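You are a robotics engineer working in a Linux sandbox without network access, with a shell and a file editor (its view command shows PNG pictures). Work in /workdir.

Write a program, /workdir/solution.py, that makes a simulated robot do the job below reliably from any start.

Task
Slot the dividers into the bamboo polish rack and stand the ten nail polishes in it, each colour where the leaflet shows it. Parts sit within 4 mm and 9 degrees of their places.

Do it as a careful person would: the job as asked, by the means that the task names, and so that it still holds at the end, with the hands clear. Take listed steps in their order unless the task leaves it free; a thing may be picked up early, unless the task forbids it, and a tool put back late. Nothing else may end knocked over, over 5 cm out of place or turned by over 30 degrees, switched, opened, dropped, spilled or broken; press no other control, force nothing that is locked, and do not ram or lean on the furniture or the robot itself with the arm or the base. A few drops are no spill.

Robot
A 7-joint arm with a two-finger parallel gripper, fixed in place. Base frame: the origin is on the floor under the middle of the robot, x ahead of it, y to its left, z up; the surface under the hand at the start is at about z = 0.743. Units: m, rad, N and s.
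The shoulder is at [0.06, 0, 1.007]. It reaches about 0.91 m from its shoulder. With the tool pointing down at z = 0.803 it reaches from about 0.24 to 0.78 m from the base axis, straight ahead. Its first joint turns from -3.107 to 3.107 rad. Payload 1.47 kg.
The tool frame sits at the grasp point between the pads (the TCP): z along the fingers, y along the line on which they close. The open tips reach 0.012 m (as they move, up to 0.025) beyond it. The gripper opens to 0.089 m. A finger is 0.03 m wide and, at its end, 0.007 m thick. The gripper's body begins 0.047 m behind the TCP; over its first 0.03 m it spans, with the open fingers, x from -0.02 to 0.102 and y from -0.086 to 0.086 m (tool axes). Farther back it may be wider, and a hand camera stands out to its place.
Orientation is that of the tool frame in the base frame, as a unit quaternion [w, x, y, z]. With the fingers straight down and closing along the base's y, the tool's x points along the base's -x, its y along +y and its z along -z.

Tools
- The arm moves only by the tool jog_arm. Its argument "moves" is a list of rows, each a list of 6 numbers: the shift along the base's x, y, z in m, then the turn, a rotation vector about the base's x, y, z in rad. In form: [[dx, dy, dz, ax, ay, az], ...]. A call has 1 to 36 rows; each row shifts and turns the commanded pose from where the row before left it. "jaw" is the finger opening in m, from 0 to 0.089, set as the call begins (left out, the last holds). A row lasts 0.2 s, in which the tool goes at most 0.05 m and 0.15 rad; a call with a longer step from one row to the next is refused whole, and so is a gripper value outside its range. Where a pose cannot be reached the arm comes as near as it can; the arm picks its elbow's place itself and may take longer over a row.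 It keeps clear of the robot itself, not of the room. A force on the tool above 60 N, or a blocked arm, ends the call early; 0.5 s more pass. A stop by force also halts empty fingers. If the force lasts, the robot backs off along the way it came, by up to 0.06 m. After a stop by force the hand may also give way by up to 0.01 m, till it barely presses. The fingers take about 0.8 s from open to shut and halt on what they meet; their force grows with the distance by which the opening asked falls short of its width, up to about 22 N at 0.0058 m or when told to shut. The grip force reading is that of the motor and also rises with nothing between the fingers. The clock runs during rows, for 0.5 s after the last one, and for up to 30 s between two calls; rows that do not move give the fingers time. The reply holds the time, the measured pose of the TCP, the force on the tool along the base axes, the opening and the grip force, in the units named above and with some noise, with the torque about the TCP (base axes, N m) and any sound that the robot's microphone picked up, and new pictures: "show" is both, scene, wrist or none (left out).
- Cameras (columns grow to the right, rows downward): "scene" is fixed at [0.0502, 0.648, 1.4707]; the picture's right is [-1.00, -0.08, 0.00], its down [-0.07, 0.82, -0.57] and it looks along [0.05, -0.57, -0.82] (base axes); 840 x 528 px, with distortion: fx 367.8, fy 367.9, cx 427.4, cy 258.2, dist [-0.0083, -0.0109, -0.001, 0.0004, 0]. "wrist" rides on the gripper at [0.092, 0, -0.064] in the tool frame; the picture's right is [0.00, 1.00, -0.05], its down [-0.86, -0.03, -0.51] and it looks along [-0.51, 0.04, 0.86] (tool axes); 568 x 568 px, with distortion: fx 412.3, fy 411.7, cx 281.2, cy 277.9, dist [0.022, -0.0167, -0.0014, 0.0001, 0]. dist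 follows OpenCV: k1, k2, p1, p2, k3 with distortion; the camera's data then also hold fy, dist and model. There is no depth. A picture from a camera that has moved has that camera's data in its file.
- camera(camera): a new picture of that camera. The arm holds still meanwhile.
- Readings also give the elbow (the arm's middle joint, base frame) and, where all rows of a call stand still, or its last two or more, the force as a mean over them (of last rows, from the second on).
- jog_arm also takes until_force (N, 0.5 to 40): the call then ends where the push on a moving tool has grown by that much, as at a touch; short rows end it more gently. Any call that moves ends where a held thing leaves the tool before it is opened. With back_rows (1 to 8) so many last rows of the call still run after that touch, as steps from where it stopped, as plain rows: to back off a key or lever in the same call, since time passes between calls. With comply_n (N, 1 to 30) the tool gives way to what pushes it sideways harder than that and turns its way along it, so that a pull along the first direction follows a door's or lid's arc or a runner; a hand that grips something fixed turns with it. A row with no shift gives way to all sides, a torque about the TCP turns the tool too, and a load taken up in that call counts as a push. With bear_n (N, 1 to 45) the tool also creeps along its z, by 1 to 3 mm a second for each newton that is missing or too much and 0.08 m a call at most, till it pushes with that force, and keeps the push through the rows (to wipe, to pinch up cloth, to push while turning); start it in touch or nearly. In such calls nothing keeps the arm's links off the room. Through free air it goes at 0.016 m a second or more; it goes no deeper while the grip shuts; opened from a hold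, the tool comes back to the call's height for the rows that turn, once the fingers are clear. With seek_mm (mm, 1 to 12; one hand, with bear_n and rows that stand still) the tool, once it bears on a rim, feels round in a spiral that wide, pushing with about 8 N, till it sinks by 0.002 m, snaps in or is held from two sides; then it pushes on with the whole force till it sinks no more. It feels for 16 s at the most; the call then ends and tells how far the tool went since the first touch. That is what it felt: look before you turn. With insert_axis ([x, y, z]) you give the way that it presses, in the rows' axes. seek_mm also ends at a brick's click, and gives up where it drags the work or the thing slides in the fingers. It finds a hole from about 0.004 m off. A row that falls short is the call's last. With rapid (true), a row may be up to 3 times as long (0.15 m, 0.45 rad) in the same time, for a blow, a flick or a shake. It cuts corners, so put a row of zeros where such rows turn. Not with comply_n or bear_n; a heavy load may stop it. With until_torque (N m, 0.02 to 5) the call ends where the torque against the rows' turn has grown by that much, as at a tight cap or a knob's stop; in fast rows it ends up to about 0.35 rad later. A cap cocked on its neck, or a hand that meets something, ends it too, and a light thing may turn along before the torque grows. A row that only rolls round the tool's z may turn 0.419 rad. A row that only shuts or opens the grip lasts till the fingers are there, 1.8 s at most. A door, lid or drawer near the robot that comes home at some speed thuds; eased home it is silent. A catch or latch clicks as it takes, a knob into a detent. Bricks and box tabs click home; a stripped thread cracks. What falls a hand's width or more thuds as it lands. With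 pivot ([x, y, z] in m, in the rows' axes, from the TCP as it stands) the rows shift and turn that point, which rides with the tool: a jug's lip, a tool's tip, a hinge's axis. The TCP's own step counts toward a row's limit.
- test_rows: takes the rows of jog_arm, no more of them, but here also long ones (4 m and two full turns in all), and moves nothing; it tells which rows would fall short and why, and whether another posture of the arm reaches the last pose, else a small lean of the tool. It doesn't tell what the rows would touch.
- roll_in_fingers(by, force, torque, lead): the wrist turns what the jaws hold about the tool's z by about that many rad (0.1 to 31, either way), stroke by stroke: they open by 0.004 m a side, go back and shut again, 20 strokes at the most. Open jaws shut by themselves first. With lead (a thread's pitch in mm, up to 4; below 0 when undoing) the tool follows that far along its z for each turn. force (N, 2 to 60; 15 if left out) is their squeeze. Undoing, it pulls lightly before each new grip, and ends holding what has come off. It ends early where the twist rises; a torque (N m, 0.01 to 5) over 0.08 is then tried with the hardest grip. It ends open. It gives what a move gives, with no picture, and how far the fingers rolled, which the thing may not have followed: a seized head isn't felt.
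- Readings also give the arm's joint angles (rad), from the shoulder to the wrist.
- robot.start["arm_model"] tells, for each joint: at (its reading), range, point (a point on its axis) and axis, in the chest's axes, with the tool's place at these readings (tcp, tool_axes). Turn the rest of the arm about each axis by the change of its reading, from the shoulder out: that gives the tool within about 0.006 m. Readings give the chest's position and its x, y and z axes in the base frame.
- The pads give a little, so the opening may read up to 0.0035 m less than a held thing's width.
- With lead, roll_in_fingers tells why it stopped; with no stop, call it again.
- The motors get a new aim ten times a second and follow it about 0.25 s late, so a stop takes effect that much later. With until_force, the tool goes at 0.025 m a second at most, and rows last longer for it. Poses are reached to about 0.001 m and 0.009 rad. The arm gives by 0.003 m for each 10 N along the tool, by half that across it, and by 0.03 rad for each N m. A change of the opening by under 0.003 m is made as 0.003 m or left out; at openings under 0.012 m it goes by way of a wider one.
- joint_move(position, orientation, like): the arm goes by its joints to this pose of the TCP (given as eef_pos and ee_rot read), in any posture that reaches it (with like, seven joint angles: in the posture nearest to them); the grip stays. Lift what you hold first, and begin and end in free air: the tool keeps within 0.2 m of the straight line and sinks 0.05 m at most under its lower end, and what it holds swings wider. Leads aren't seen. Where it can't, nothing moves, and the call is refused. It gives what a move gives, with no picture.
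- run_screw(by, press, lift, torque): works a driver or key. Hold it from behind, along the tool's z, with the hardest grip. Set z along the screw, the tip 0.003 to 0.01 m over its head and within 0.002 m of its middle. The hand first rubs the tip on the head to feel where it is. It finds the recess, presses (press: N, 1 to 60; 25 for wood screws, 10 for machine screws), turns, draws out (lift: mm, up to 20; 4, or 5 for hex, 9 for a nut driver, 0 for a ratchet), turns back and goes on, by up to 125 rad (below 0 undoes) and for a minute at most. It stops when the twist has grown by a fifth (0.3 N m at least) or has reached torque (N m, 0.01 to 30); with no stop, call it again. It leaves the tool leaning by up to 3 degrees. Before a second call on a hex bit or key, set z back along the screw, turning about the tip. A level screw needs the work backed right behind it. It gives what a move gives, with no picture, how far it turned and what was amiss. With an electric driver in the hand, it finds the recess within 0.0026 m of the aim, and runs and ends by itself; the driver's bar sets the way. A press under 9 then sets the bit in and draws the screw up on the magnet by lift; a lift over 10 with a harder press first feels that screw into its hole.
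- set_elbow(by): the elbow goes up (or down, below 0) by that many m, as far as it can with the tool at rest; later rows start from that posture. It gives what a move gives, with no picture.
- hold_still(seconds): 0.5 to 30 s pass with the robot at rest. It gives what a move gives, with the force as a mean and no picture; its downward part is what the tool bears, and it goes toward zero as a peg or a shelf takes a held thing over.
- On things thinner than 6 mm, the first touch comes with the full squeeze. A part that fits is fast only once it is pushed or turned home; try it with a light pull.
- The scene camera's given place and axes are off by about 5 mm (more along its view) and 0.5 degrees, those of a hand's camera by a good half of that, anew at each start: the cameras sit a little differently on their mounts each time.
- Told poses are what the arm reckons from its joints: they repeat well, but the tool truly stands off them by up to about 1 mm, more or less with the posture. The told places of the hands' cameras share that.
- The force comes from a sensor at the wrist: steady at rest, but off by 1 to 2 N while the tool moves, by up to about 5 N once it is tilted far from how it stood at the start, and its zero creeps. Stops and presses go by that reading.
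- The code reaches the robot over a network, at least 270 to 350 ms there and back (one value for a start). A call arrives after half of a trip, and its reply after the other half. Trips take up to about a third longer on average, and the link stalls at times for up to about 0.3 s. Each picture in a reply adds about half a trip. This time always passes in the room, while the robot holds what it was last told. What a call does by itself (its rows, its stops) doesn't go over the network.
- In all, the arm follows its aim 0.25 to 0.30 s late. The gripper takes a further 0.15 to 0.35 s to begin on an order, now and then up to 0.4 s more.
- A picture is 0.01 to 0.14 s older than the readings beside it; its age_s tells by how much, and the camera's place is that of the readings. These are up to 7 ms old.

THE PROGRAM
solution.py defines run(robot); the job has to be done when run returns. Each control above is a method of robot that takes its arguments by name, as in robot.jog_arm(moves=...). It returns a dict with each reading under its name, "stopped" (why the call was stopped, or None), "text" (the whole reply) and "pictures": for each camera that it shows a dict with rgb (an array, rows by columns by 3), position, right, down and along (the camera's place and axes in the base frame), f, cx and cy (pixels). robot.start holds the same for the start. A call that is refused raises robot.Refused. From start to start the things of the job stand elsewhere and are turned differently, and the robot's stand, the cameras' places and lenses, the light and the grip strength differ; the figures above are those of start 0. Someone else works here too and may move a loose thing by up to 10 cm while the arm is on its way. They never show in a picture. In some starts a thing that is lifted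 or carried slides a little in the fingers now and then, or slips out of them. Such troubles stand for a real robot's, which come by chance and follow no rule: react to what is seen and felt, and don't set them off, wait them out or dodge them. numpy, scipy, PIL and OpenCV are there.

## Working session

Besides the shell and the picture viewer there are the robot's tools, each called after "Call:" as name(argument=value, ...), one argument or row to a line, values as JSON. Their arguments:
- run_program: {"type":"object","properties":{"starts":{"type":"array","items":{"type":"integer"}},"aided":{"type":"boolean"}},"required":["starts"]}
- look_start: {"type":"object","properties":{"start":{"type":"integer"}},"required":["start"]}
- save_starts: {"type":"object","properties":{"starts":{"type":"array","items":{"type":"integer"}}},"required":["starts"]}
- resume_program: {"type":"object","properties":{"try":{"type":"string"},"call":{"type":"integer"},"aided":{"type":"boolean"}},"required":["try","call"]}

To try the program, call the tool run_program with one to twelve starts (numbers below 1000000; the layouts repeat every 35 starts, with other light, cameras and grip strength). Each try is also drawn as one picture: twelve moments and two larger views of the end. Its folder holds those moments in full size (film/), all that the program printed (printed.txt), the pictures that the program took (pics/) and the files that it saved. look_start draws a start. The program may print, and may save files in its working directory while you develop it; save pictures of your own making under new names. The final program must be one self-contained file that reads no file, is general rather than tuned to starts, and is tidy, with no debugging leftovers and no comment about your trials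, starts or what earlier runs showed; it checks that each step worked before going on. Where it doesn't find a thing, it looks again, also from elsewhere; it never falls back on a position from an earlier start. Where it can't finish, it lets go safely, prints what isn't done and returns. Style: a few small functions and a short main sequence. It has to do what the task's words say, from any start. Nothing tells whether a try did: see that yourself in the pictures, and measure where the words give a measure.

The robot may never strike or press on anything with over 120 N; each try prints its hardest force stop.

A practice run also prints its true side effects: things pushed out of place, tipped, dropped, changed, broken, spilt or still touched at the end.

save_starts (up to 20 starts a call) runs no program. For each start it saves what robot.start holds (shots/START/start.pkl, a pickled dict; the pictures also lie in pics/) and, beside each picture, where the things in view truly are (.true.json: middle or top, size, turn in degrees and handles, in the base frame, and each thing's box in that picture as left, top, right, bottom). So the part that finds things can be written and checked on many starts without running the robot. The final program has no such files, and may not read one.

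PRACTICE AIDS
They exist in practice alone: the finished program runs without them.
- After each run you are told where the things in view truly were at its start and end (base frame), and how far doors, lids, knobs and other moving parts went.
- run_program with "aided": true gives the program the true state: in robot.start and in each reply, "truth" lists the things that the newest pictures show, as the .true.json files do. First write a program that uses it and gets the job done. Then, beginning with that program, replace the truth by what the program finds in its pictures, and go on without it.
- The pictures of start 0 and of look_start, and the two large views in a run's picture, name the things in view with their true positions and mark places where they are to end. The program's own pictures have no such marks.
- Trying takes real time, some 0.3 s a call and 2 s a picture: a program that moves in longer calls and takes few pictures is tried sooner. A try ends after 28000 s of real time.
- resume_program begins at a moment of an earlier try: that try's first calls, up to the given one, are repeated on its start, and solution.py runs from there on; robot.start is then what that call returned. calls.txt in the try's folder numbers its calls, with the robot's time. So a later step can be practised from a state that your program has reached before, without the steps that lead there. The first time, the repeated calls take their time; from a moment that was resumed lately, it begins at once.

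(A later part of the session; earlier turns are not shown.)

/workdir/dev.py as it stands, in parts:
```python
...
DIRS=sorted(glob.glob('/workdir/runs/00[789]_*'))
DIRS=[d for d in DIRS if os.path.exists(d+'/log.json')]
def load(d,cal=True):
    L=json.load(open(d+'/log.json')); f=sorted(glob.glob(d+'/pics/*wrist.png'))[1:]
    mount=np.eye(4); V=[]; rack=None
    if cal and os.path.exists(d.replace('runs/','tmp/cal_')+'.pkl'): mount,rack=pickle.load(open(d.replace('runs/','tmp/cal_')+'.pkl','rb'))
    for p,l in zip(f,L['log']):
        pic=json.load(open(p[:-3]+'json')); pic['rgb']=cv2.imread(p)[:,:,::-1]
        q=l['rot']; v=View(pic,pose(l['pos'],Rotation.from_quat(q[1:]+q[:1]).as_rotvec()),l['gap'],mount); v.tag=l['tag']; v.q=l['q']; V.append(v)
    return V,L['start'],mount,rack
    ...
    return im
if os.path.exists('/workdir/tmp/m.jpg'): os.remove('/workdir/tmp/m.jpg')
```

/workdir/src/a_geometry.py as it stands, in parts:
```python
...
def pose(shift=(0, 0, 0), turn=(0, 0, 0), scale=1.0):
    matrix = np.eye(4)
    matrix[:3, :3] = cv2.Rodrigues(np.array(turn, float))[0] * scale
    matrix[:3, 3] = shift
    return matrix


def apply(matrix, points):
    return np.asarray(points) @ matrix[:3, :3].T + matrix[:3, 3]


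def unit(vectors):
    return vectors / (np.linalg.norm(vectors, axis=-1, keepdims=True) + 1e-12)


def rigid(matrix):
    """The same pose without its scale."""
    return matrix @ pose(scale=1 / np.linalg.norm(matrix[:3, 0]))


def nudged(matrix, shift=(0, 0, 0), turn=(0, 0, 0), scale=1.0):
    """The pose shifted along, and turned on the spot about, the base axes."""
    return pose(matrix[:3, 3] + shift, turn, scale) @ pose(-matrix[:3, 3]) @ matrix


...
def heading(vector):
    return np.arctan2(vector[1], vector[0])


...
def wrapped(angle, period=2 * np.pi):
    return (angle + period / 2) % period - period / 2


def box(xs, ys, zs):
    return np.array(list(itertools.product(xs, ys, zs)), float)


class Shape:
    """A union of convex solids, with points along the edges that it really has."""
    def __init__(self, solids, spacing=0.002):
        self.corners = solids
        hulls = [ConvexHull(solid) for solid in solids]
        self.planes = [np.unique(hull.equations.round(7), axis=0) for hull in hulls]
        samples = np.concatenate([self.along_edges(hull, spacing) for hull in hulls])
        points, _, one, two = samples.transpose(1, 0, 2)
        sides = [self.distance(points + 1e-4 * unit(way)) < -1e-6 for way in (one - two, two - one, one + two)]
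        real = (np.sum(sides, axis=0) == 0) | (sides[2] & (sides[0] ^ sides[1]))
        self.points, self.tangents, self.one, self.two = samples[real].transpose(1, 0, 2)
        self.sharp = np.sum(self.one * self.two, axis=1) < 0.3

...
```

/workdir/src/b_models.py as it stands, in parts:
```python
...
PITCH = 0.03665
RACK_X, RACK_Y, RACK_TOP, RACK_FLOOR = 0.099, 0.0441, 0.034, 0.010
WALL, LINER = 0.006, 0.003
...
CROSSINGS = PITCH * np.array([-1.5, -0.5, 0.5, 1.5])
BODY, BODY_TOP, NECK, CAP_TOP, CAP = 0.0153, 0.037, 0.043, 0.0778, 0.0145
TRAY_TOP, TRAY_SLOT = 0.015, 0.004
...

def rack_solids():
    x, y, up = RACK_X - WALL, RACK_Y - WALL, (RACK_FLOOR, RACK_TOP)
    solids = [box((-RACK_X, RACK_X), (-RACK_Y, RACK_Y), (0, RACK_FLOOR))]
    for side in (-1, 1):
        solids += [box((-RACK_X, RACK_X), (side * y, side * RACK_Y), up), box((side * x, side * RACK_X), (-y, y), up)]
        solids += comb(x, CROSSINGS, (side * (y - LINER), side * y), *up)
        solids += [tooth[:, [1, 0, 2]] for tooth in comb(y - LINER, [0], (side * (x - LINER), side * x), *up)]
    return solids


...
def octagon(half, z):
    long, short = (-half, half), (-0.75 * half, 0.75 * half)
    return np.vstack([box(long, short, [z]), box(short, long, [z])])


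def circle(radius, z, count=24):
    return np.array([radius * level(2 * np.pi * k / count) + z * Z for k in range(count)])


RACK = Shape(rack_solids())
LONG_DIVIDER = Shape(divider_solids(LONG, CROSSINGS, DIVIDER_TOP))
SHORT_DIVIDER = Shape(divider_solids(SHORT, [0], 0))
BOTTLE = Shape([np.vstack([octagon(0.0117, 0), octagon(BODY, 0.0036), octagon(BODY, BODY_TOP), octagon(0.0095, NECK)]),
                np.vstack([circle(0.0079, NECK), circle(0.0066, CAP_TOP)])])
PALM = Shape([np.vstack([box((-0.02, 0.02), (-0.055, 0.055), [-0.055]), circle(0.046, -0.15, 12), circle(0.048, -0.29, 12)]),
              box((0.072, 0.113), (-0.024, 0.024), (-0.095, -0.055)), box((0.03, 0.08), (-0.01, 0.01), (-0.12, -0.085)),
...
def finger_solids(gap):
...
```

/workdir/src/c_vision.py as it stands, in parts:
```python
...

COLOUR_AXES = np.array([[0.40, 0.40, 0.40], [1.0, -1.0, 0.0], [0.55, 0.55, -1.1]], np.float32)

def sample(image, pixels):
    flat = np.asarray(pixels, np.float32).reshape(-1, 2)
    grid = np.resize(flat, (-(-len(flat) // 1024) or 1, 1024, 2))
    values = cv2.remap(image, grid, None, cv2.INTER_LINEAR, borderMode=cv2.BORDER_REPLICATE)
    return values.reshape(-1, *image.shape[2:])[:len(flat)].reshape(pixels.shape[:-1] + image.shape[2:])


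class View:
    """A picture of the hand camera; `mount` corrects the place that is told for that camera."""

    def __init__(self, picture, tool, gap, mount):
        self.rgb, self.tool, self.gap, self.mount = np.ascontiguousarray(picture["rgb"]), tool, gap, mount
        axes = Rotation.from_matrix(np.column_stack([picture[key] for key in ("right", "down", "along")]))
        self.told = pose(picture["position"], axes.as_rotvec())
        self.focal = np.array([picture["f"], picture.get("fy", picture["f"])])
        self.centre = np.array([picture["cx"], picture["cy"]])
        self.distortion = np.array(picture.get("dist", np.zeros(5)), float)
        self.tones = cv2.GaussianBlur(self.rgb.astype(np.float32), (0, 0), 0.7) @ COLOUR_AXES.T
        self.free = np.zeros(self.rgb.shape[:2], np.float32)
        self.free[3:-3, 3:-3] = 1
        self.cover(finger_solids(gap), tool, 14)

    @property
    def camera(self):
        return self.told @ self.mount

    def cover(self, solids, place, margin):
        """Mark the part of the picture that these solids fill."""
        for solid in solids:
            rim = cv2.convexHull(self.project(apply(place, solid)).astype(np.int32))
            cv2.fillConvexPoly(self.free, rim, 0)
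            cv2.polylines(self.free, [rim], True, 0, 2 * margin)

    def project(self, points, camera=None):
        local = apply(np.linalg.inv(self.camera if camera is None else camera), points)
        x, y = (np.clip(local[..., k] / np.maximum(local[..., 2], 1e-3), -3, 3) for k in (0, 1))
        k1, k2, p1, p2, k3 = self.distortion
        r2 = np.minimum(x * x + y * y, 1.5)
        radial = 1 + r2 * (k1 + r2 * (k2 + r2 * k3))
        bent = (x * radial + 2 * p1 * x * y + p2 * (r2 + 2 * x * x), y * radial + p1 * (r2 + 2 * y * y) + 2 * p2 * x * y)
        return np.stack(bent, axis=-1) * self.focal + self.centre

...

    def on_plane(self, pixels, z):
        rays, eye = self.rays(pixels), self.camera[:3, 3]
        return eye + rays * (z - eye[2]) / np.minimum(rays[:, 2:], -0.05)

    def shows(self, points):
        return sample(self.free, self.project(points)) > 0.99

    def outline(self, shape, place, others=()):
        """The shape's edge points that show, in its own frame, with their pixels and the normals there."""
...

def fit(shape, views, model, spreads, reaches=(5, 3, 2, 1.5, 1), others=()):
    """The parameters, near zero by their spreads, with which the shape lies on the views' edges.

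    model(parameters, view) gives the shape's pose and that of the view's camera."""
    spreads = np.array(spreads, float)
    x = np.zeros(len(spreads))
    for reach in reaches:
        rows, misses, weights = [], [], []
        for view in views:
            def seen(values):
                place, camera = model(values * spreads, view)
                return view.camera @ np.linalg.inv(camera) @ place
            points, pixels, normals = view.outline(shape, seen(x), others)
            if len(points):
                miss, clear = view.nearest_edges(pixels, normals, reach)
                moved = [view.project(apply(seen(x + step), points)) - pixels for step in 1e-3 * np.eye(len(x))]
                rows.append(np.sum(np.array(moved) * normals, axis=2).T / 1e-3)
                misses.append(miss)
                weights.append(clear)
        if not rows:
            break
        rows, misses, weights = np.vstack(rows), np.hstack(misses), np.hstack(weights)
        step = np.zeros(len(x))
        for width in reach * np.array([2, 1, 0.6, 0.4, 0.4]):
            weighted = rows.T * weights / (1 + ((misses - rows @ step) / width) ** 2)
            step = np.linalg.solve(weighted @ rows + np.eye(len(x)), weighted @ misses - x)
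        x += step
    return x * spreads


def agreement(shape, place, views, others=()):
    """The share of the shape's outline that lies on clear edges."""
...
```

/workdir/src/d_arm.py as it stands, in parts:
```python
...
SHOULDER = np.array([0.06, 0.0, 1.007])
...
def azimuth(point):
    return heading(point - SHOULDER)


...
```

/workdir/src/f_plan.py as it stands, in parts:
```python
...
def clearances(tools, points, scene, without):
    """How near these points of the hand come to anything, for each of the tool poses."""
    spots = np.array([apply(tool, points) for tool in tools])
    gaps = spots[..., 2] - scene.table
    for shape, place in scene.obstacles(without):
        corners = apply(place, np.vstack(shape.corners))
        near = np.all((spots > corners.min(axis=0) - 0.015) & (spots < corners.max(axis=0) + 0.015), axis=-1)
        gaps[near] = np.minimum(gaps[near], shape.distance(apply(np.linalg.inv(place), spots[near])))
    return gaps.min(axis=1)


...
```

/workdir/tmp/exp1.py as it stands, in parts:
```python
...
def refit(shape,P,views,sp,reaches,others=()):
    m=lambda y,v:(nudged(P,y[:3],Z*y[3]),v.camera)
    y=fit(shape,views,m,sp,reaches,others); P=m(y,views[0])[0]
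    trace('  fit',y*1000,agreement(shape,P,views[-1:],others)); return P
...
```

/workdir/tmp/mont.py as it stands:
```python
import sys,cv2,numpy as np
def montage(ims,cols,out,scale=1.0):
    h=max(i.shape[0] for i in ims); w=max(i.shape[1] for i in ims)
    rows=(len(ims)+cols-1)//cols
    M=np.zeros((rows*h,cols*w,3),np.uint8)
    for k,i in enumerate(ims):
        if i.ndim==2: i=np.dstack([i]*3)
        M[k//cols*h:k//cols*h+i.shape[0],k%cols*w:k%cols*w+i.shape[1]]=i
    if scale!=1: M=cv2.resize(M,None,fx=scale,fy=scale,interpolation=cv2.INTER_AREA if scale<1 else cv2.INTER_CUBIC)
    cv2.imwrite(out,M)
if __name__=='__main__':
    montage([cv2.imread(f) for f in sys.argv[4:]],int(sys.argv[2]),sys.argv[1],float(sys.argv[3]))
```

```bash
cd /workdir && python3 - <<'E'
s=open('src/c_vision.py').read()
a=s.index('    def __init__(self, picture'); b=s.index('    @property\n    def camera')
s=s[:a]+'''    def __init__(self, picture, tool, gap, mount):
        axes = Rotation.from_matrix(np.column_stack([picture[key] for key in ("right", "down", "along")]))
        self.told, self.tool, self.mount = pose(picture["position"], axes.as_rotvec()), tool, mount
        self.lens = np.array([[picture["f"], 0, picture["cx"]], [0, picture.get("fy", picture["f"]), picture["cy"]], [0, 0, 1]])
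        rgb, distortion = np.ascontiguousarray(picture["rgb"]), np.array(picture.get("dist", np.zeros(5)), float)
        source = cv2.initUndistortRectifyMap(self.lens, distortion, None, self.lens, rgb.shape[1::-1], cv2.CV_32FC2)[0]
        self.rgb = cv2.remap(rgb, source, None, cv2.INTER_CUBIC, borderMode=cv2.BORDER_REPLICATE)
        self.tones = cv2.GaussianBlur(self.rgb.astype(np.float32), (0, 0), 0.7) @ COLOUR_AXES.T
        inside = np.all((source > 2) & (source < np.subtract(rgb.shape[1::-1], 3)), axis=2)
        self.free = np.pad(inside[2:-2, 2:-2], 2).astype(np.float32)
        self.cover(finger_solids(gap), tool, 14)

'''+s[b:]
a=s.index('    def project('); b=s.index('    def on_plane')
s=s[:a]+'''    def project(self, points):
        local = apply(np.linalg.inv(self.camera), points) @ self.lens.T
        return (local[..., :2] / np.maximum(local[..., 2:], 1e-3)).clip(-5000, 5000)

    def rays(self, pixels):
        return np.c_[pixels, np.ones(len(pixels))] @ (self.camera[:3, :3] @ np.linalg.inv(self.lens)).T

'''+s[b:]
a=s.index('\n\ndef fit(')
s=s[:a]+'''
    @functools.cached_property
    def edge_maps(self):
        """For each of eight directions, at half size: how much more of an edge lies near a pixel than all around it."""
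        across, down = (cv2.Sobel(self.tones, -1, *order, scale=0.19) for order in ((1, 0), (0, 1)))
        light = cv2.blur(self.tones[..., 0], (9, 9)) + 40
        contrast = np.array([np.linalg.norm(across * np.cos(a) + down * np.sin(a), axis=2) for a in np.arange(8) * np.pi / 8]) / light
        clear = contrast ** 2 / (contrast ** 2 + 0.07 ** 2) * (contrast / (contrast.max(axis=0) + 1e-6)) ** 6 * self.free
        spread = [cv2.pyrDown(cv2.blur(cv2.dilate(layer.astype(np.float32), np.ones((5, 5))), (5, 5))) for layer in clear]
        return np.array([np.pad((layer - cv2.blur(layer, (25, 25)))[1:-1, 1:-1], 1) for layer in spread])

    def likeness(self, shape, place, shifts):
        """How well the shape's outline meets edges after each of these shifts."""
        index = shape.outline(apply(np.linalg.inv(place), self.camera[:3, 3]))
        index = index[::1 + len(index) // 70]
        points = apply(place, shape.points[index])
        along = self.project(points + 1e-4 * shape.tangents[index] @ place[:3, :3].T) - self.project(points)
        layers = np.round(heading(along.T) * 8 / np.pi + 4).astype(int) % 8
        to_picture = self.lens @ self.camera[:3, :3].T
        local = (to_picture @ (points - self.camera[:3, 3]).T).astype(np.float32)[:, :, None] + (to_picture @ shifts.T).astype(np.float32)[:, None]
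        _, height, width = self.edge_maps.shape
        column, row = (local[:2] / (2 * local[2]) + 0.5).astype(np.int32)
        return self.edge_maps.take((layers[:, None] * height + row.clip(0, height - 1)) * width + column.clip(0, width - 1)).mean(axis=0)
'''+s[a:]
s+='''def best_views(views, point, count):
    """The views that show the point from nearest by and nearest to their middle."""
    def remoteness(view):
        return np.linalg.norm(view.camera[:3, 3] - point) * (400 + np.linalg.norm(view.project(point) - view.lens[:2, 2] * [1, 0.8]))
    return sorted((view for view in views if view.shows(point)), key=remoteness)[:count]


def sweep(shape, stances, views, tiles, step):
    """The likeliest pose of each stance on each tile, with its score, the best first."""
    ticks = np.arange(-TILE / 2, TILE / 2, step) + step / 2
    shifts, found = box(ticks, ticks, [0]), []
    for tile in tiles:
        near = best_views(views, tile, 3)
        for stance in stances if near else []:
            scores = sum(view.likeness(shape, pose(tile) @ stance, shifts) for view in near) / (len(near) + 0.5)
            found.append((scores.max(), pose(tile + shifts[scores.argmax()]) @ stance))
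    return sorted(found, key=lambda pair: -pair[0])


'''
s=s.replace("COLOUR_AXES = np","TILE = 0.08\nCOLOUR_AXES = np")
open('src/c_vision.py','w').write(s)
s=open('src/b_models.py').read()
s=s.replace('''RACK = Shape(rack_solids())
''','''RACK = Shape(rack_solids())
RACK_SKETCH = Shape(frame_solids(WALL + LINER), 0.012)
TRAY = Shape([np.vstack([circle(0.012, 0) + corner for corner in box((-0.106, 0.106), (-0.106, 0.106), (0, TRAY_TOP))])], 0.006)
''')
s=s.replace('''def rack_solids():
    x, y, up = RACK_X - WALL, RACK_Y - WALL, (RACK_FLOOR, RACK_TOP)
    solids = [box((-RACK_X, RACK_X), (-RACK_Y, RACK_Y), (0, RACK_FLOOR))]
    for side in (-1, 1):
        solids += [box((-RACK_X, RACK_X), (side * y, side * RACK_Y), up), box((side * x, side * RACK_X), (-y, y), up)]
''','''def frame_solids(wall):
    x, y, up = RACK_X - wall, RACK_Y - wall, (RACK_FLOOR, RACK_TOP)
    solids = [box((-RACK_X, RACK_X), (-RACK_Y, RACK_Y), (0, RACK_FLOOR))]
    for side in (-1, 1):
        solids += [box((-RACK_X, RACK_X), (side * y, side * RACK_Y), up), box((side * x, side * RACK_X), (-y, y), up)]
    return solids


def rack_solids():
    x, y, up, solids = RACK_X - WALL, RACK_Y - WALL, (RACK_FLOOR, RACK_TOP), frame_solids(WALL)
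    for side in (-1, 1):
''')
open('src/b_models.py','w').write(s)
E
cat > tmp/t3.py <<'E'
exec(open('/workdir/dev.py').read())
def tiles(z,lo,hi,az=0,half=1.4):
    g=box(np.arange(-.4,1.1,TILE),np.arange(-1,1,TILE),[z]); d=g-SHOULDER; r=np.hypot(d[:,0],d[:,1])
    return g[(r>lo)&(r<hi)&(abs(wrapped(heading(d.T)-az))<half)]
for d in DIRS[int(sys.argv[1])::2]:
    V,T,m,R=load(d,False); vs=[v for v in V if v.tag=='find']
    t0=time.time()
    F=sweep(RACK_SKETCH,[pose(turn=Z*a,scale=s) for a in np.radians(np.arange(0,180,6)) for s in(.95,1,1.05)],vs,tiles(.743,.35,.8),.005)
    c=np.array(T[0]['centre'])
    far=[s for s,p in F if np.linalg.norm((p[:3,3]-c)[:2])>0.02]
    s,p=F[0]
    print(d[-8:],'%.2f vs %.2f'%(s,far[0]),(p[:3,3]-c)[:2]*1000,round(np.degrees(wrapped(heading(p[:3,0])-np.radians(T[0]['yaw']),np.pi)),1),np.linalg.norm(p[:3,0]).round(2),round(T[0]['size'][0]/.198,2),round(time.time()-t0,1))
E
export OMP_NUM_THREADS=1 OPENBLAS_NUM_THREADS=1; python3 tmp/t3.py 0 & python3 tmp/t3.py 1; wait
```

```text
7_start8 0.17 vs 0.12 [-1.5 -2.5] -3.0 1.0 1.03 3.8
8_start1 0.21 vs 0.15 [ 7.5 -0.5] 1.0 0.95 0.99 4.4
_start11 0.19 vs 0.11 [1.5 0.5] -2.0 1.05 1.07 3.9
_start18 0.24 vs 0.10 [-1.5  1.5] 1.0 0.95 0.96 4.2
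8_start3 0.21 vs 0.10 [-3.5 -0.5] 0.0 0.95 0.99 4.5
_start34 0.23 vs 0.13 [-2.5  4.5] 1.0 0.95 0.93 4.4
8_start6 0.17 vs 0.11 [-0.5 -4.5] -1.0 1.05 1.04 4.3Traceback (most recent call last):
  File "/workdir/tmp/t3.py", line 1, in <module>
    exec(open('/workdir/dev.py').read())
    ~~~~^^^^^^^^^^^^^^^^^^^^^^^^^^^^^^^^
  File "<string>", line 30, in <module>
FileNotFoundError: [Errno 2] No such file or directory: '/workdir/tmp/m.jpg'
```

```bash
cd /workdir && python3 - <<'E'
s=open('dev.py').read()
s=s.replace("if os.path.exists('/workdir/tmp/m.jpg'): os.remove('/workdir/tmp/m.jpg')","os.system('rm -f /workdir/tmp/m.jpg')")
s="import os\nos.environ['OMP_NUM_THREADS']=os.environ['OPENBLAS_NUM_THREADS']='1'\n"+s
open('dev.py','w').write(s)
E
python3 tmp/t3.py 0; grep -n "find\|'A'\|'B'\|leaf" tmp/collect.py | cut -c1-220; python3 - <<'E'
exec(open('/workdir/dev.py').read())
o=[]
for s in range(35):
    st=pickle.load(open(f'shots/{s}/start.pkl','rb'))
    f=glob.glob(f'/workdir/shots/{s}/pics/*scene*.true.json')[0]; T=json.load(open(f)); T=T if isinstance(T,list) else T.get('things',T)
    c=np.array(T[0]['centre']); o.append('%d:%.0f/%.0f/%.2f'%(s,np.degrees(azimuth(np.array(st['eef_pos']))),np.degrees(azimuth(c)),np.hypot(c[0]-.06,c[1])))
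print(*o)
V,T,m,R=load('/workdir/runs/007_start31')
vs=[v for v in V if v.tag in('find','A','B','leaf')]
montage([vs[i].rgb[:,:,::-1] for i in (2,13,18)],3,'tmp/m.jpg',1.1)
E
```

```text
_start31 0.20 vs 0.13 [-1.5  2.5] 1.0 1.0 0.97 4.7
8_start0 0.19 vs 0.13 [-2.5  0.5] 1.0 0.95 0.97 4.3
_start10 0.21 vs 0.15 [2.5 2.5] 0.0 1.05 1.02 4.3
_start12 0.19 vs 0.15 [-0.5 -5.5] 3.0 0.95 0.99 4.4
_start20 0.18 vs 0.13 [-5.5  1.5] 1.0 1.05 1.07 4.5
_start32 0.19 vs 0.11 [-1.5  1.5] 2.0 1.05 1.07 4.2
8_start4 0.21 vs 0.12 [ 4.5 -4.5] 2.0 0.95 0.96 3.9
45:    for a in np.radians([-25,0,25,50]): go(polar(0.58,a,1.03),tool(a,0.5),'find')
47:    for a in a0+np.radians([-48,-29,-10,10,29,48]): go(polar(0.45,a,1.03),tool(a,0.5),'A')
48:    for a in a0+np.radians([45,30,15,0,-15,-30,-45]): go(polar(0.67,a,1.03),tool(a,0.5),'B')
49:    for a in a0+np.radians([-15,5,25]): go(polar(0.62,a,1.02),tool(a,1.2),'leaf')
0:14/35/0.56 1:-2/39/0.53 2:6/38/0.60 3:38/29/0.62 4:41/25/0.55 5:68/31/0.48 6:-7/20/0.60 7:57/38/0.61 8:31/-21/0.63 9:-13/34/0.62 10:17/27/0.46 11:-14/36/0.64 12:-19/28/0.64 13:27/34/0.49 14:69/45/0.49 15:-1/40/0.54 16:-6/32/0.67 17:69/34/0.51 18:-30/23/0.56 19:58/36/0.65 20:-20/-1/0.67 21:68/44/0.61 22:51/36/0.53 23:42/39/0.52 24:4/23/0.56 25:58/37/0.52 26:29/33/0.58 27:50/31/0.59 28:6/-20/0.48 29:-59/-20/0.52 30:46/34/0.53 31:13/23/0.51 32:48/30/0.65 33:37/32/0.64 34:25/35/0.48
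```

View /workdir/tmp/m.jpg

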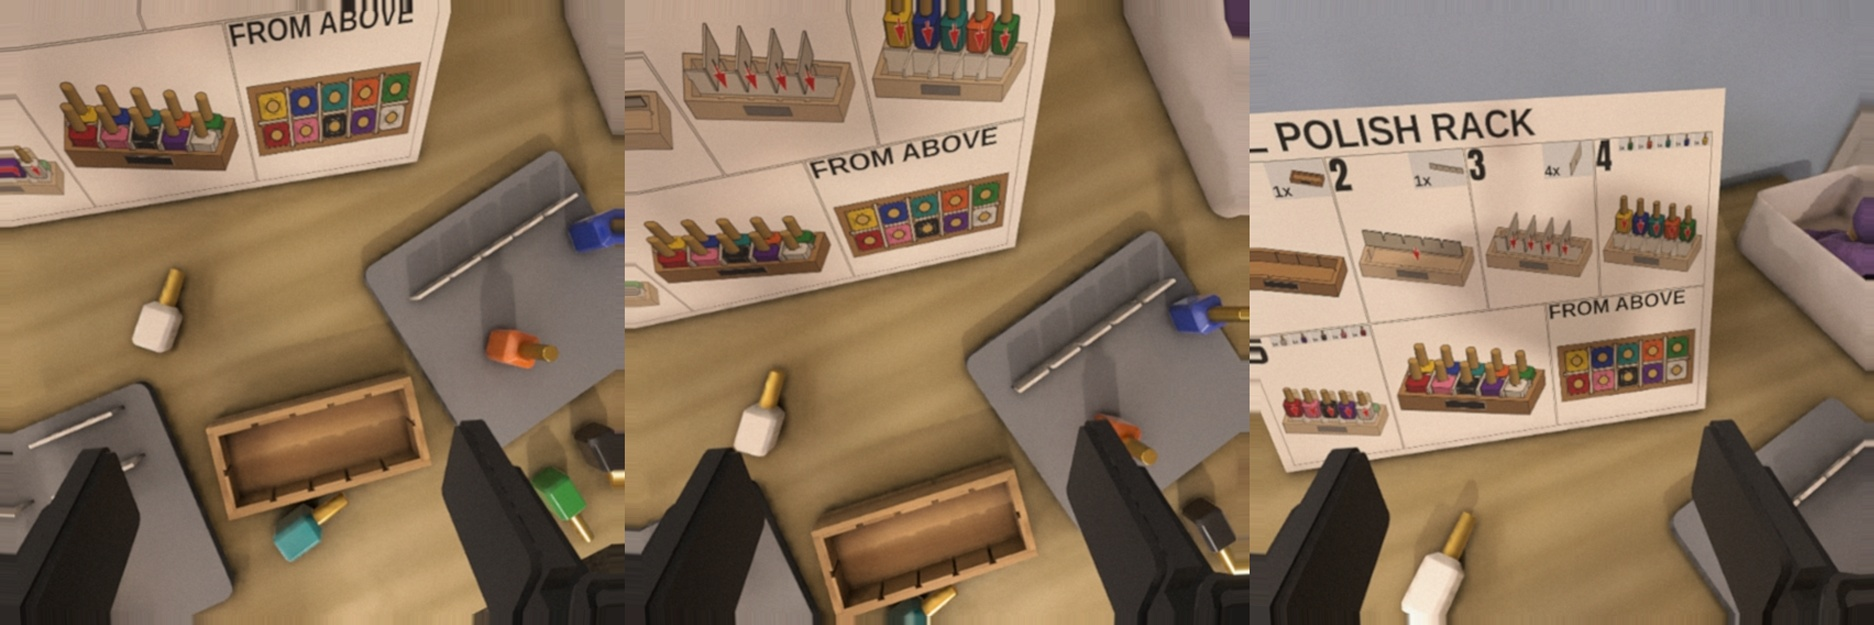

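```bash
cd /workdir && python3 - <<'E'
exec(open('/workdir/dev.py').read())
V,T,m,R=load('/workdir/runs/007_start31')
vs=[v for v in V if v.tag in('find','A','B','leaf')]
P=[(vs[2],np.array([(247,85),(420,62),(404,135),(257,157)])/1.1),(vs[13],(np.array([(835,207),(1008,174),(1000,226),(856,257)])-[625,0])/1.1),(vs[18],(np.array([(1557,345),(1695,330),(1693,385),(1561,402)])-[1250,0])/1.1)]
C=[]
for k in range(4):
    A=np.zeros((3,3));b=np.zeros(3)
    for v,p in P:
        r=unit(v.rays(p[k:k+1])[0]); M=np.eye(3)-np.outer(r,r); A+=M; b+=M@v.camera[:3,3]
    C.append(np.linalg.solve(A,b))
C=np.array(C); print(C,R[2,3]); c=C.mean(0); ex=(C[1]-C[0]+C[2]-C[3])/2; ey=(C[0]-C[3]+C[1]-C[2])/2
print(c,np.linalg.norm(ex),np.linalg.norm(ey),unit(ex),unit(ey),np.degrees(np.arcsin(unit(ey)[2])))
ex[2]=0; ex=unit(ex); ey=unit(ey-ex*(ex@ey))
u,w=np.meshgrid(np.arange(-.09,.09,.0002),np.arange(.045,-.045,-.0002))
ims=[sample(v.rgb,v.project(c+u[...,None]*ex+w[...,None]*ey))[:,:,::-1] for v,_ in P[:2]]
u,w=np.meshgrid(np.arange(-.42,.12,.0006),np.arange(.28,-.08,-.0006))
ims+=[sample(v.rgb,v.project(c+u[...,None]*ex+w[...,None]*ey))[:,:,::-1] for v in vs[18:20]]
montage(ims,2,'tmp/m.jpg',1)
E
```

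```text
[[0.781 0.36  0.831]
 [0.852 0.244 0.83 ]
 [0.829 0.228 0.77 ]
 [0.755 0.345 0.772]] 0.7428622276774888
[0.804 0.294 0.801] 0.13717506172893287 0.06607705182303536 [ 0.527 -0.85  -0.009] [0.369 0.229 0.901] 64.2397388411911
```

View /workdir/tmp/m.jpg

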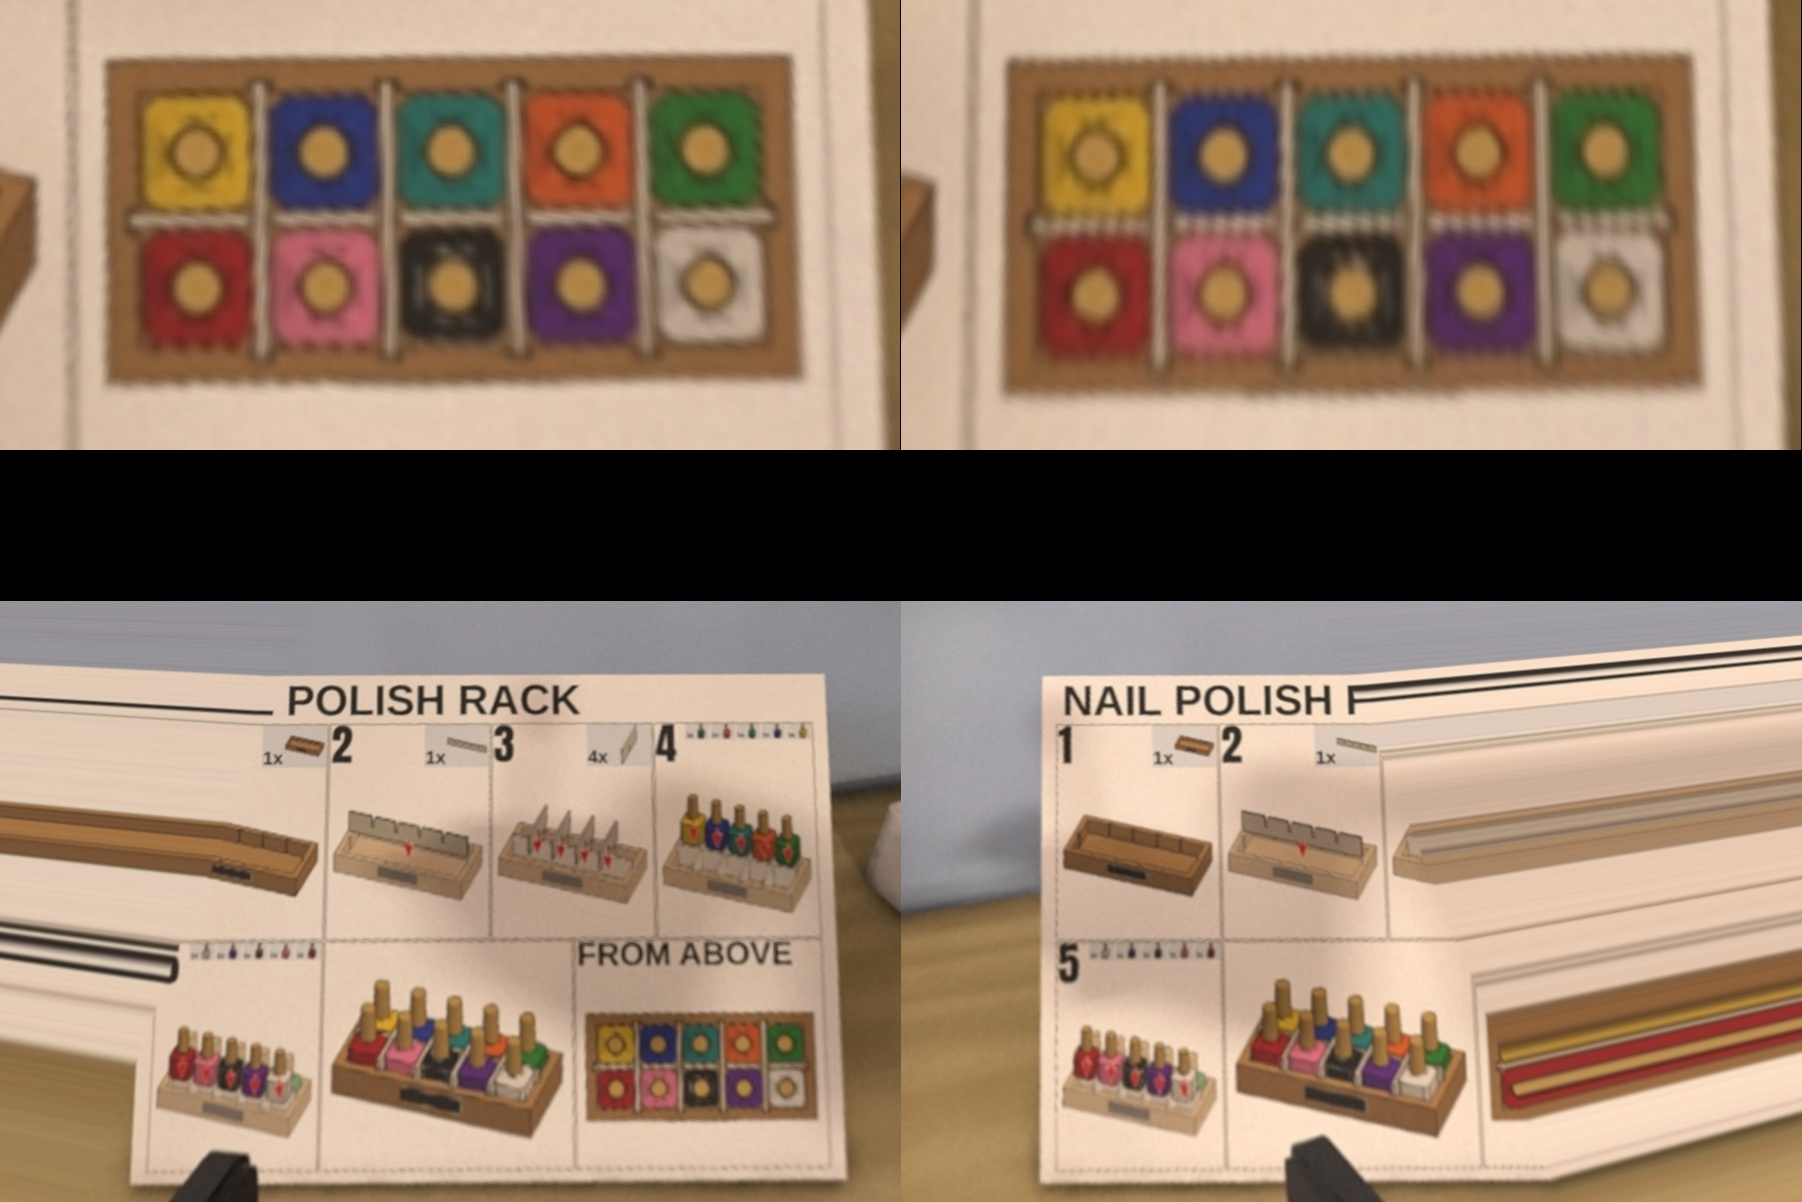

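```bash
cd /workdir && python3 - <<'E'
s=open('src/c_vision.py').read()
s+='''def refit(shape, place, views, spreads, reaches=(7, 5, 3, 2, 1.5, 1), others=()):
    """The pose fitted to the views, as far as the spreads of its shift, turn and scale allow."""
    free = np.eye(7)[np.flatnonzero(spreads)]

    def model(values, view=None):
        change = values @ free
        return nudged(place, change[:3], change[3:6], 1 + change[6]), view and view.camera
    return model(fit(shape, views, model, free @ spreads, reaches, others))[0]


def search(shape, stances, views, tiles, spreads, tries, step=0.005, others=()):
    """Fitted poses of the shape with their agreement, the best first."""
    tried, found = [], []
    for _, place in sweep(shape, stances, views, tiles, step):
        middle = apply(place, shape.middle)
        if len(found) < tries and sum(np.linalg.norm(middle - other) < 0.02 for other in tried) < 2:
            near = best_views(views, middle, 4)
            place = refit(shape, place, near, spreads, others=others)
            tried.append(middle)
            found.append((agreement(shape, place, near, others), place))
    return sorted(found, key=lambda pair: -pair[0])


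'''
open('src/c_vision.py','w').write(s)
s=open('src/a_geometry.py').read()
s=s.replace("        self.corners = solids\n","        self.solids, self.corners = solids, np.vstack(solids)\n        self.middle = (self.corners.min(axis=0) + self.corners.max(axis=0)) / 2\n")
open('src/a_geometry.py','w').write(s)
s=open('src/b_models.py').read()
s=s.replace("PALM = Shape(",'''PLAN = Shape([box((-RACK_X, RACK_X), (-RACK_Y, RACK_Y), (-0.001, 0))]
             + [np.vstack([octagon(0.0158, 0), octagon(0.0158, 0.0004)]) + cell for cell in CELLS]
             + [np.vstack([circle(0.007, 0.0004, 12), circle(0.007, 0.0008, 12)]) + cell for cell in CELLS], 0.006)
LEAFLET = Shape([box((-0.5, 0.13), (-0.11, 0.34), (-0.06, 0.005))], 0.1)
PALM = Shape(''')
s=s.replace("BODY, BODY_TOP,","CELLS = PITCH * np.array([(column, row, 0) for row in (0.5, -0.5) for column in range(-2, 3)])\nBODY, BODY_TOP,",1)
open('src/b_models.py','w').write(s)
E
sed -i 's/np.vstack(shape.corners)/shape.corners/' src/f_plan.py
cat >> dev.py <<'E'
def tiles(z,lo,hi,az=0,half=1.4):
    g=box(np.arange(-.4,1.2,TILE),np.arange(-1.1,1.1,TILE),[z]); d=g-SHOULDER; r=np.hypot(d[:,0],d[:,1])
    return g[(r>lo)&(r<hi)&(abs(wrapped(heading(d.T)-az))<half)]
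def pol(p): return '%.2f/%.0f'%(np.hypot(p[0]-.06,p[1]),np.degrees(azimuth(p)))
E
cat > tmp/t4.py <<'E'
exec(open('/workdir/dev.py').read())
for d in DIRS[int(sys.argv[1])::2]:
    V,T,m,R=load(d); vs=[v for v in V if v.tag in('find','A','B')]; az=azimuth(R[:3,3]); s=np.linalg.norm(R[:3,0])
    t0=time.time()
    F=search(PLAN,[pose(turn=Z*(az-np.pi/2+a))@pose(turn=X*np.radians(60),scale=.694) for a in np.radians(np.arange(-24,25,8))],vs,tiles(R[2,3]+.06,.65,1.1,az,.6),[.02,.02,.01,.1,.02,.1,.05],8)
    a,p=F[0]; far=[q for q,o in F if np.linalg.norm((o-p)[:3,3])>.01]+[0]
    out='%s plan %.2f/%.2f %s rack %s h %.3f s %.3f tilt %.0f yaw %.0f t%.0f'%(d[-7:],a,far[0],pol(p[:3,3]),pol(R[:3,3]),p[2,3]-R[2,3],np.linalg.norm(p[:3,0]),np.degrees(np.arccos(rigid(p)[2,2])),np.degrees(heading(p[:3,0])-az)+90,time.time()-t0)
    t0=time.time()
    F=search(TRAY,[pose(turn=Z*a,scale=np.array([k,k,1])*s) for a in np.radians(np.arange(0,90,4)) for k in (.96,1,1.04)],vs,tiles(R[2,3],.35,.9,az,1),[.01,.01,0,0,0,.05,0],8)
    done=[]
    for a,p in F:
        if any(np.linalg.norm((o-p)[:3,3])<.05 for o in done): continue
        near=best_views(vs,p[:3,3],5)
        model=lambda x,v:(p@pose((x[0],x[1],0),Z*x[2],1+x[3:]),v.camera)
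        p=model(fit(TRAY,near,model,[.01,.01,.05,.05,.05,.2],(12,12,8,5,3,2,1)),near[0])[0]; done.append(p)
        if len(done)<4: out+=' | %.2f %.2f %s %s'%(a,agreement(TRAY,p,near),pol(p[:3,3]),(np.linalg.norm(p[:3,:3],axis=0)*[236,236,15]).round())
    print(out,'s %.3f t%.0f'%(s,time.time()-t0),flush=True)
E
python3 tmp/t4.py 0 & python3 tmp/t4.py 1; wait
```

```text
_start8 plan 0.37/0.36 0.88/-13 rack 0.63/-22 h 0.061 s 0.711 tilt 64 yaw 27 t4 | 0.56 0.80 0.75/-41 [246. 236.  15.] | 0.51 0.83 0.53/2 [236. 246.  15.] | 0.42 0.49 0.44/1 [271. 246.  15.] s 1.023 t6
start31 plan 0.86/0.72 0.80/22 rack 0.51/23 h 0.061 s 0.694 tilt 60 yaw 10 t5 | 0.54 0.85 0.67/5 [224. 234.  14.] | 0.54 0.80 0.49/51 [224. 233.  14.] | 0.44 0.57 0.87/37 [225. 230.   4.] s 0.972 t6
_start1 plan 0.84/0.65 0.87/35 rack 0.53/39 h 0.060 s 0.697 tilt 60 yaw 8 t4 | 0.56 0.85 0.55/65 [228. 238.  15.] | 0.55 0.88 0.63/17 [228. 238.  15.] | 0.44 0.56 0.58/14 [240. 238.  15.] s 0.990 t7
_start0 plan 0.84/0.71 0.87/31 rack 0.56/34 h 0.060 s 0.694 tilt 60 yaw 3 t4 | 0.59 0.77 0.57/60 [223. 232.  15.] | 0.55 0.89 0.62/14 [223. 233.  14.] | 0.42 0.55 0.58/11 [228. 233.  14.] s 0.968 t6
start11 plan 0.81/0.55 0.85/37 rack 0.64/36 h 0.061 s 0.690 tilt 59 yaw -1 t3 | 0.52 0.83 0.60/56 [245. 256.  16.] | 0.50 0.82 0.73/15 [245. 256.  17.] | 0.42 0.47 0.67/79 [243. 253.  16.] s 1.066 t6
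start10 plan 0.83/0.70 0.86/23 rack 0.46/27 h 0.059 s 0.696 tilt 59 yaw 17 t3 | 0.58 0.65 0.89/38 [239. 246.   3.] | 0.57 0.81 0.64/7 [235. 245.  15.] | 0.54 0.63 0.83/72 [254. 254.   1.] s 1.019 t6
start18 plan 0.79/0.59 0.94/19 rack 0.56/23 h 0.060 s 0.688 tilt 59 yaw 29 t4 | 0.59 0.66 0.92/34 [222. 231.   3.] | 0.56 0.79 0.58/49 [220. 230.  14.] | 0.53 0.89 0.71/4 [220. 230.  14.] s 0.957 t6
start12 plan 0.56/0.33 0.94/27 rack 0.64/28 h 0.058 s 0.676 tilt 55 yaw 24 t4 | 0.60 0.72 0.72/7 [246. 238.  14.] | 0.53 0.85 0.61/51 [228. 238.  14.] | 0.48 0.70 0.90/66 [223. 225.   3.] s 0.989 t6
_start3 plan 0.36/0.35 0.80/11 rack 0.62/29 h 0.052 s 0.715 tilt 76 yaw 26 t4 | 0.56 0.83 0.58/51 [228. 238.  14.] | 0.55 0.70 0.89/66 [214. 227.   3.] | 0.55 0.81 0.75/8 [228. 239.  14.] s 0.993 t6
start20 plan 0.84/0.70 0.89/-5 rack 0.67/-1 h 0.060 s 0.694 tilt 59 yaw -5 t4 | 0.46 0.84 0.61/20 [245. 256.  15.] | 0.46 0.83 0.67/-22 [245. 256.  15.] | 0.37 0.44 0.62/47 [277. 266.   4.] s 1.066 t7
start34 plan 0.84/0.72 0.80/29 rack 0.48/35 h 0.059 s 0.695 tilt 60 yaw -4 t4 | 0.59 0.85 0.61/11 [214. 223.  13.] | 0.56 0.84 0.56/64 [213. 223.  13.] | 0.51 0.66 0.86/31 [190. 221.   2.] s 0.927 t6
start32 plan 0.84/0.55 0.94/25 rack 0.65/30 h 0.060 s 0.697 tilt 60 yaw 13 t4 | 0.54 0.65 0.72/13 [264. 257.  16.] | 0.53 0.80 0.61/55 [246. 257.  16.] | 0.48 0.65 0.92/69 [252. 247.   4.] s 1.069 t6
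_start6 plan 0.83/0.69 0.86/19 rack 0.60/20 h 0.061 s 0.691 tilt 60 yaw 18 t4 | 0.59 0.72 0.89/33 [213. 257.   1.] | 0.53 0.79 0.68/0 [239. 250.  16.] | 0.47 0.71 0.50/46 [240. 250.  15.] s 1.042 t6
_start4 plan 0.37/0.31 0.88/23 rack 0.55/25 h 0.064 s 0.719 tilt 56 yaw 15 t3 | 0.52 0.79 0.69/6 [222. 232.  14.] | 0.51 0.74 0.54/49 [222. 232.  14.] | 0.40 0.43 0.83/13 [219. 234.  11.] s 0.965 t7
```

```bash
cd /workdir && sed -i 's/box((-0.106, 0.106), (-0.106, 0.106), (0, TRAY_TOP))/box((-0.108, 0.108), (-0.103, 0.103), (0, TRAY_TOP))/' src/b_models.py; python3 - <<'E'
exec(open('/workdir/dev.py').read())
ims=[]
for d in ('007_start8','008_start3','008_start4','008_start12'):
    V,T,m,R=load('/workdir/runs/'+d)
    ims+=[v.rgb[:,:,::-1] for v in V if v.tag=='B'][1:6]+[[v.rgb[:,:,::-1] for v in V if v.tag=='leaf'][1]]
montage(ims,6,'tmp/m.jpg',.5)
E
```

```text
(no output)
```

View /workdir/tmp/m.jpg

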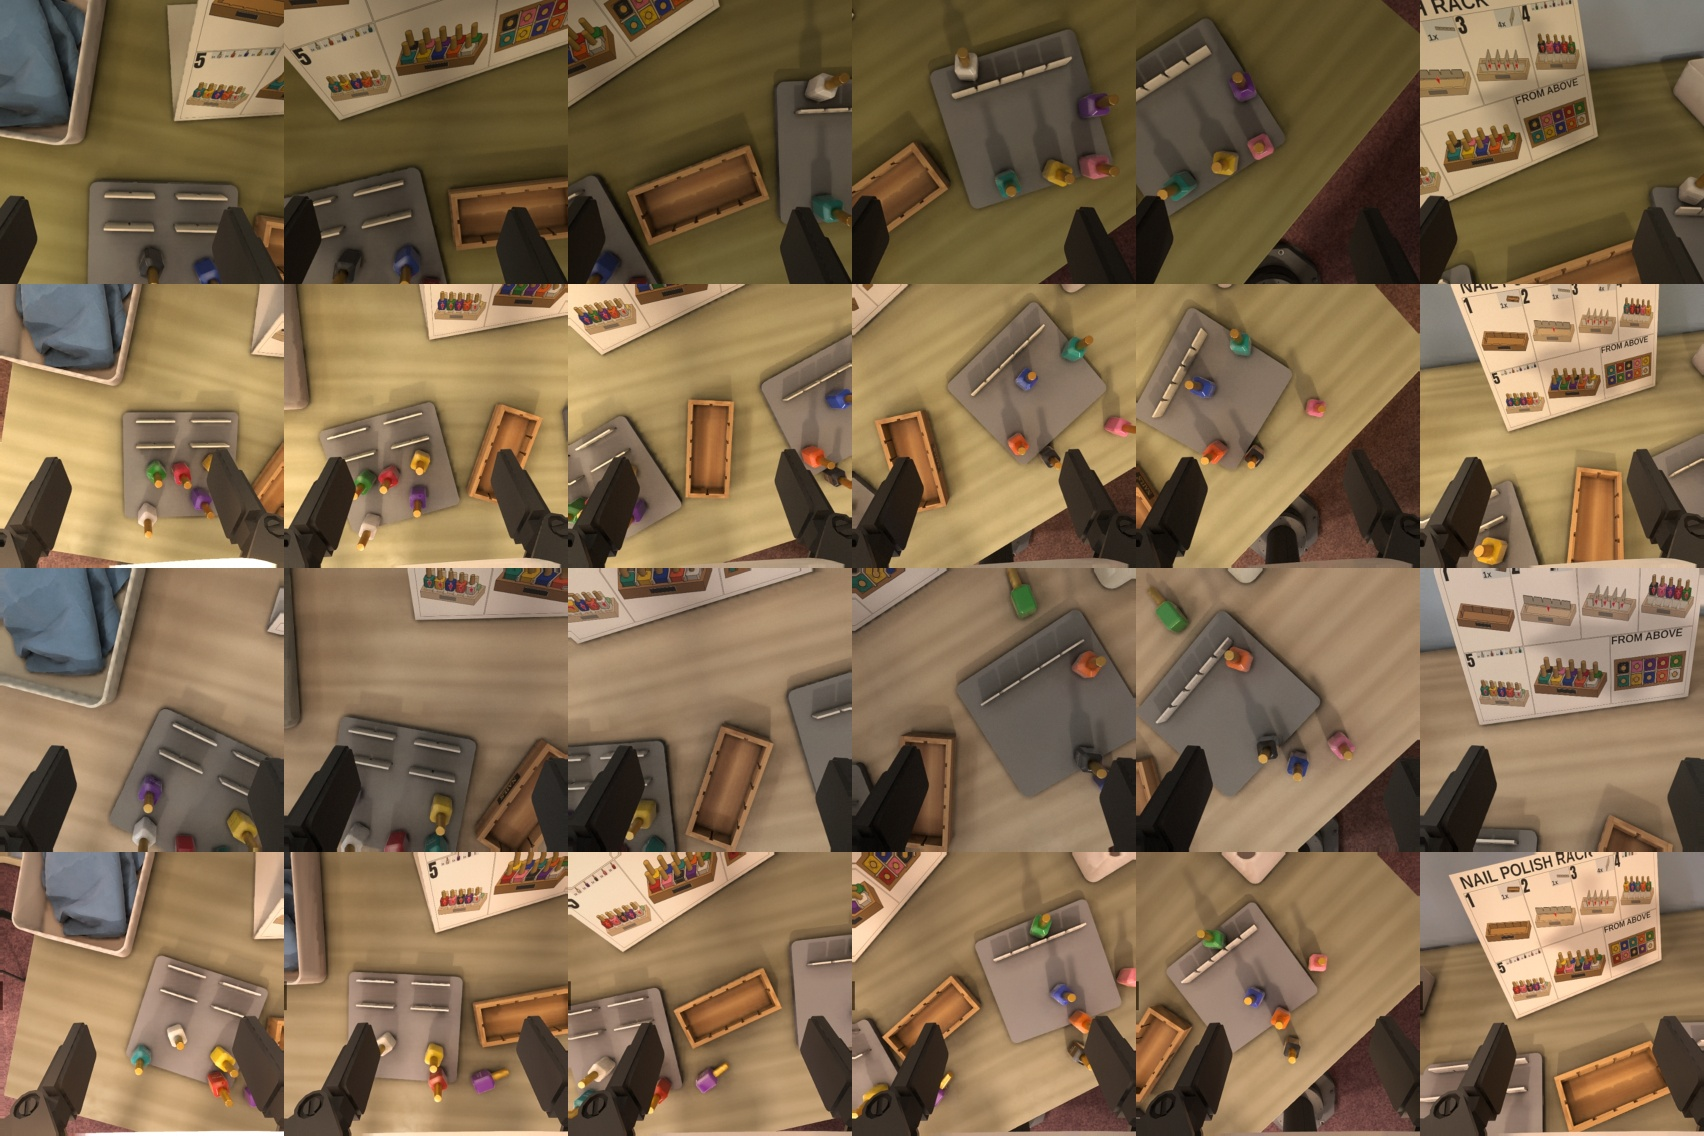

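```bash
cd /workdir && python3 - <<'E'
exec(open('/workdir/dev.py').read())
o=[]
for f in sorted(glob.glob('shots/*/start.pkl')):
    st=pickle.load(open(f,'rb')); q=st['ee_rot']; t=pose(st['eef_pos'],Rotation.from_quat(q[1:]+q[:1]).as_rotvec())
    v=View(st['pictures']['wrist'],t,.089,np.eye(4)); c=np.linalg.inv(t)@v.camera
    top=np.linalg.inv(t)[:3,:3]@unit(v.rays([[284,np.flatnonzero(v.free[:,284])[0]]])[0])
    o.append([*c[:3,3],*c[:3,2],*c[:3,0],v.lens[0,0],st['pictures']['wrist']['dist'][0],np.degrees(np.arctan2(top[0],top[2])),*st['eef_pos'],np.hypot(t[0,3]-.06,t[1,3]),t[2,2],*v.rgb.shape[:2]])
o=np.array(o); print(len(o)); print(o.min(0)); print(o.max(0))
E
```

```text
43
[  0.084  -0.006  -0.07   -0.589  -0.068   0.808  -0.094   0.994  -0.104 351.6    -0.034  -4.254   0.1    -0.319   0.974   0.312  -1.    568.    568.   ]
[  0.096   0.006  -0.063  -0.442   0.069   0.897   0.111   1.      0.104 470.7     0.043   8.919   0.497   0.471   1.103   0.508  -1.    568.    568.   ]
```

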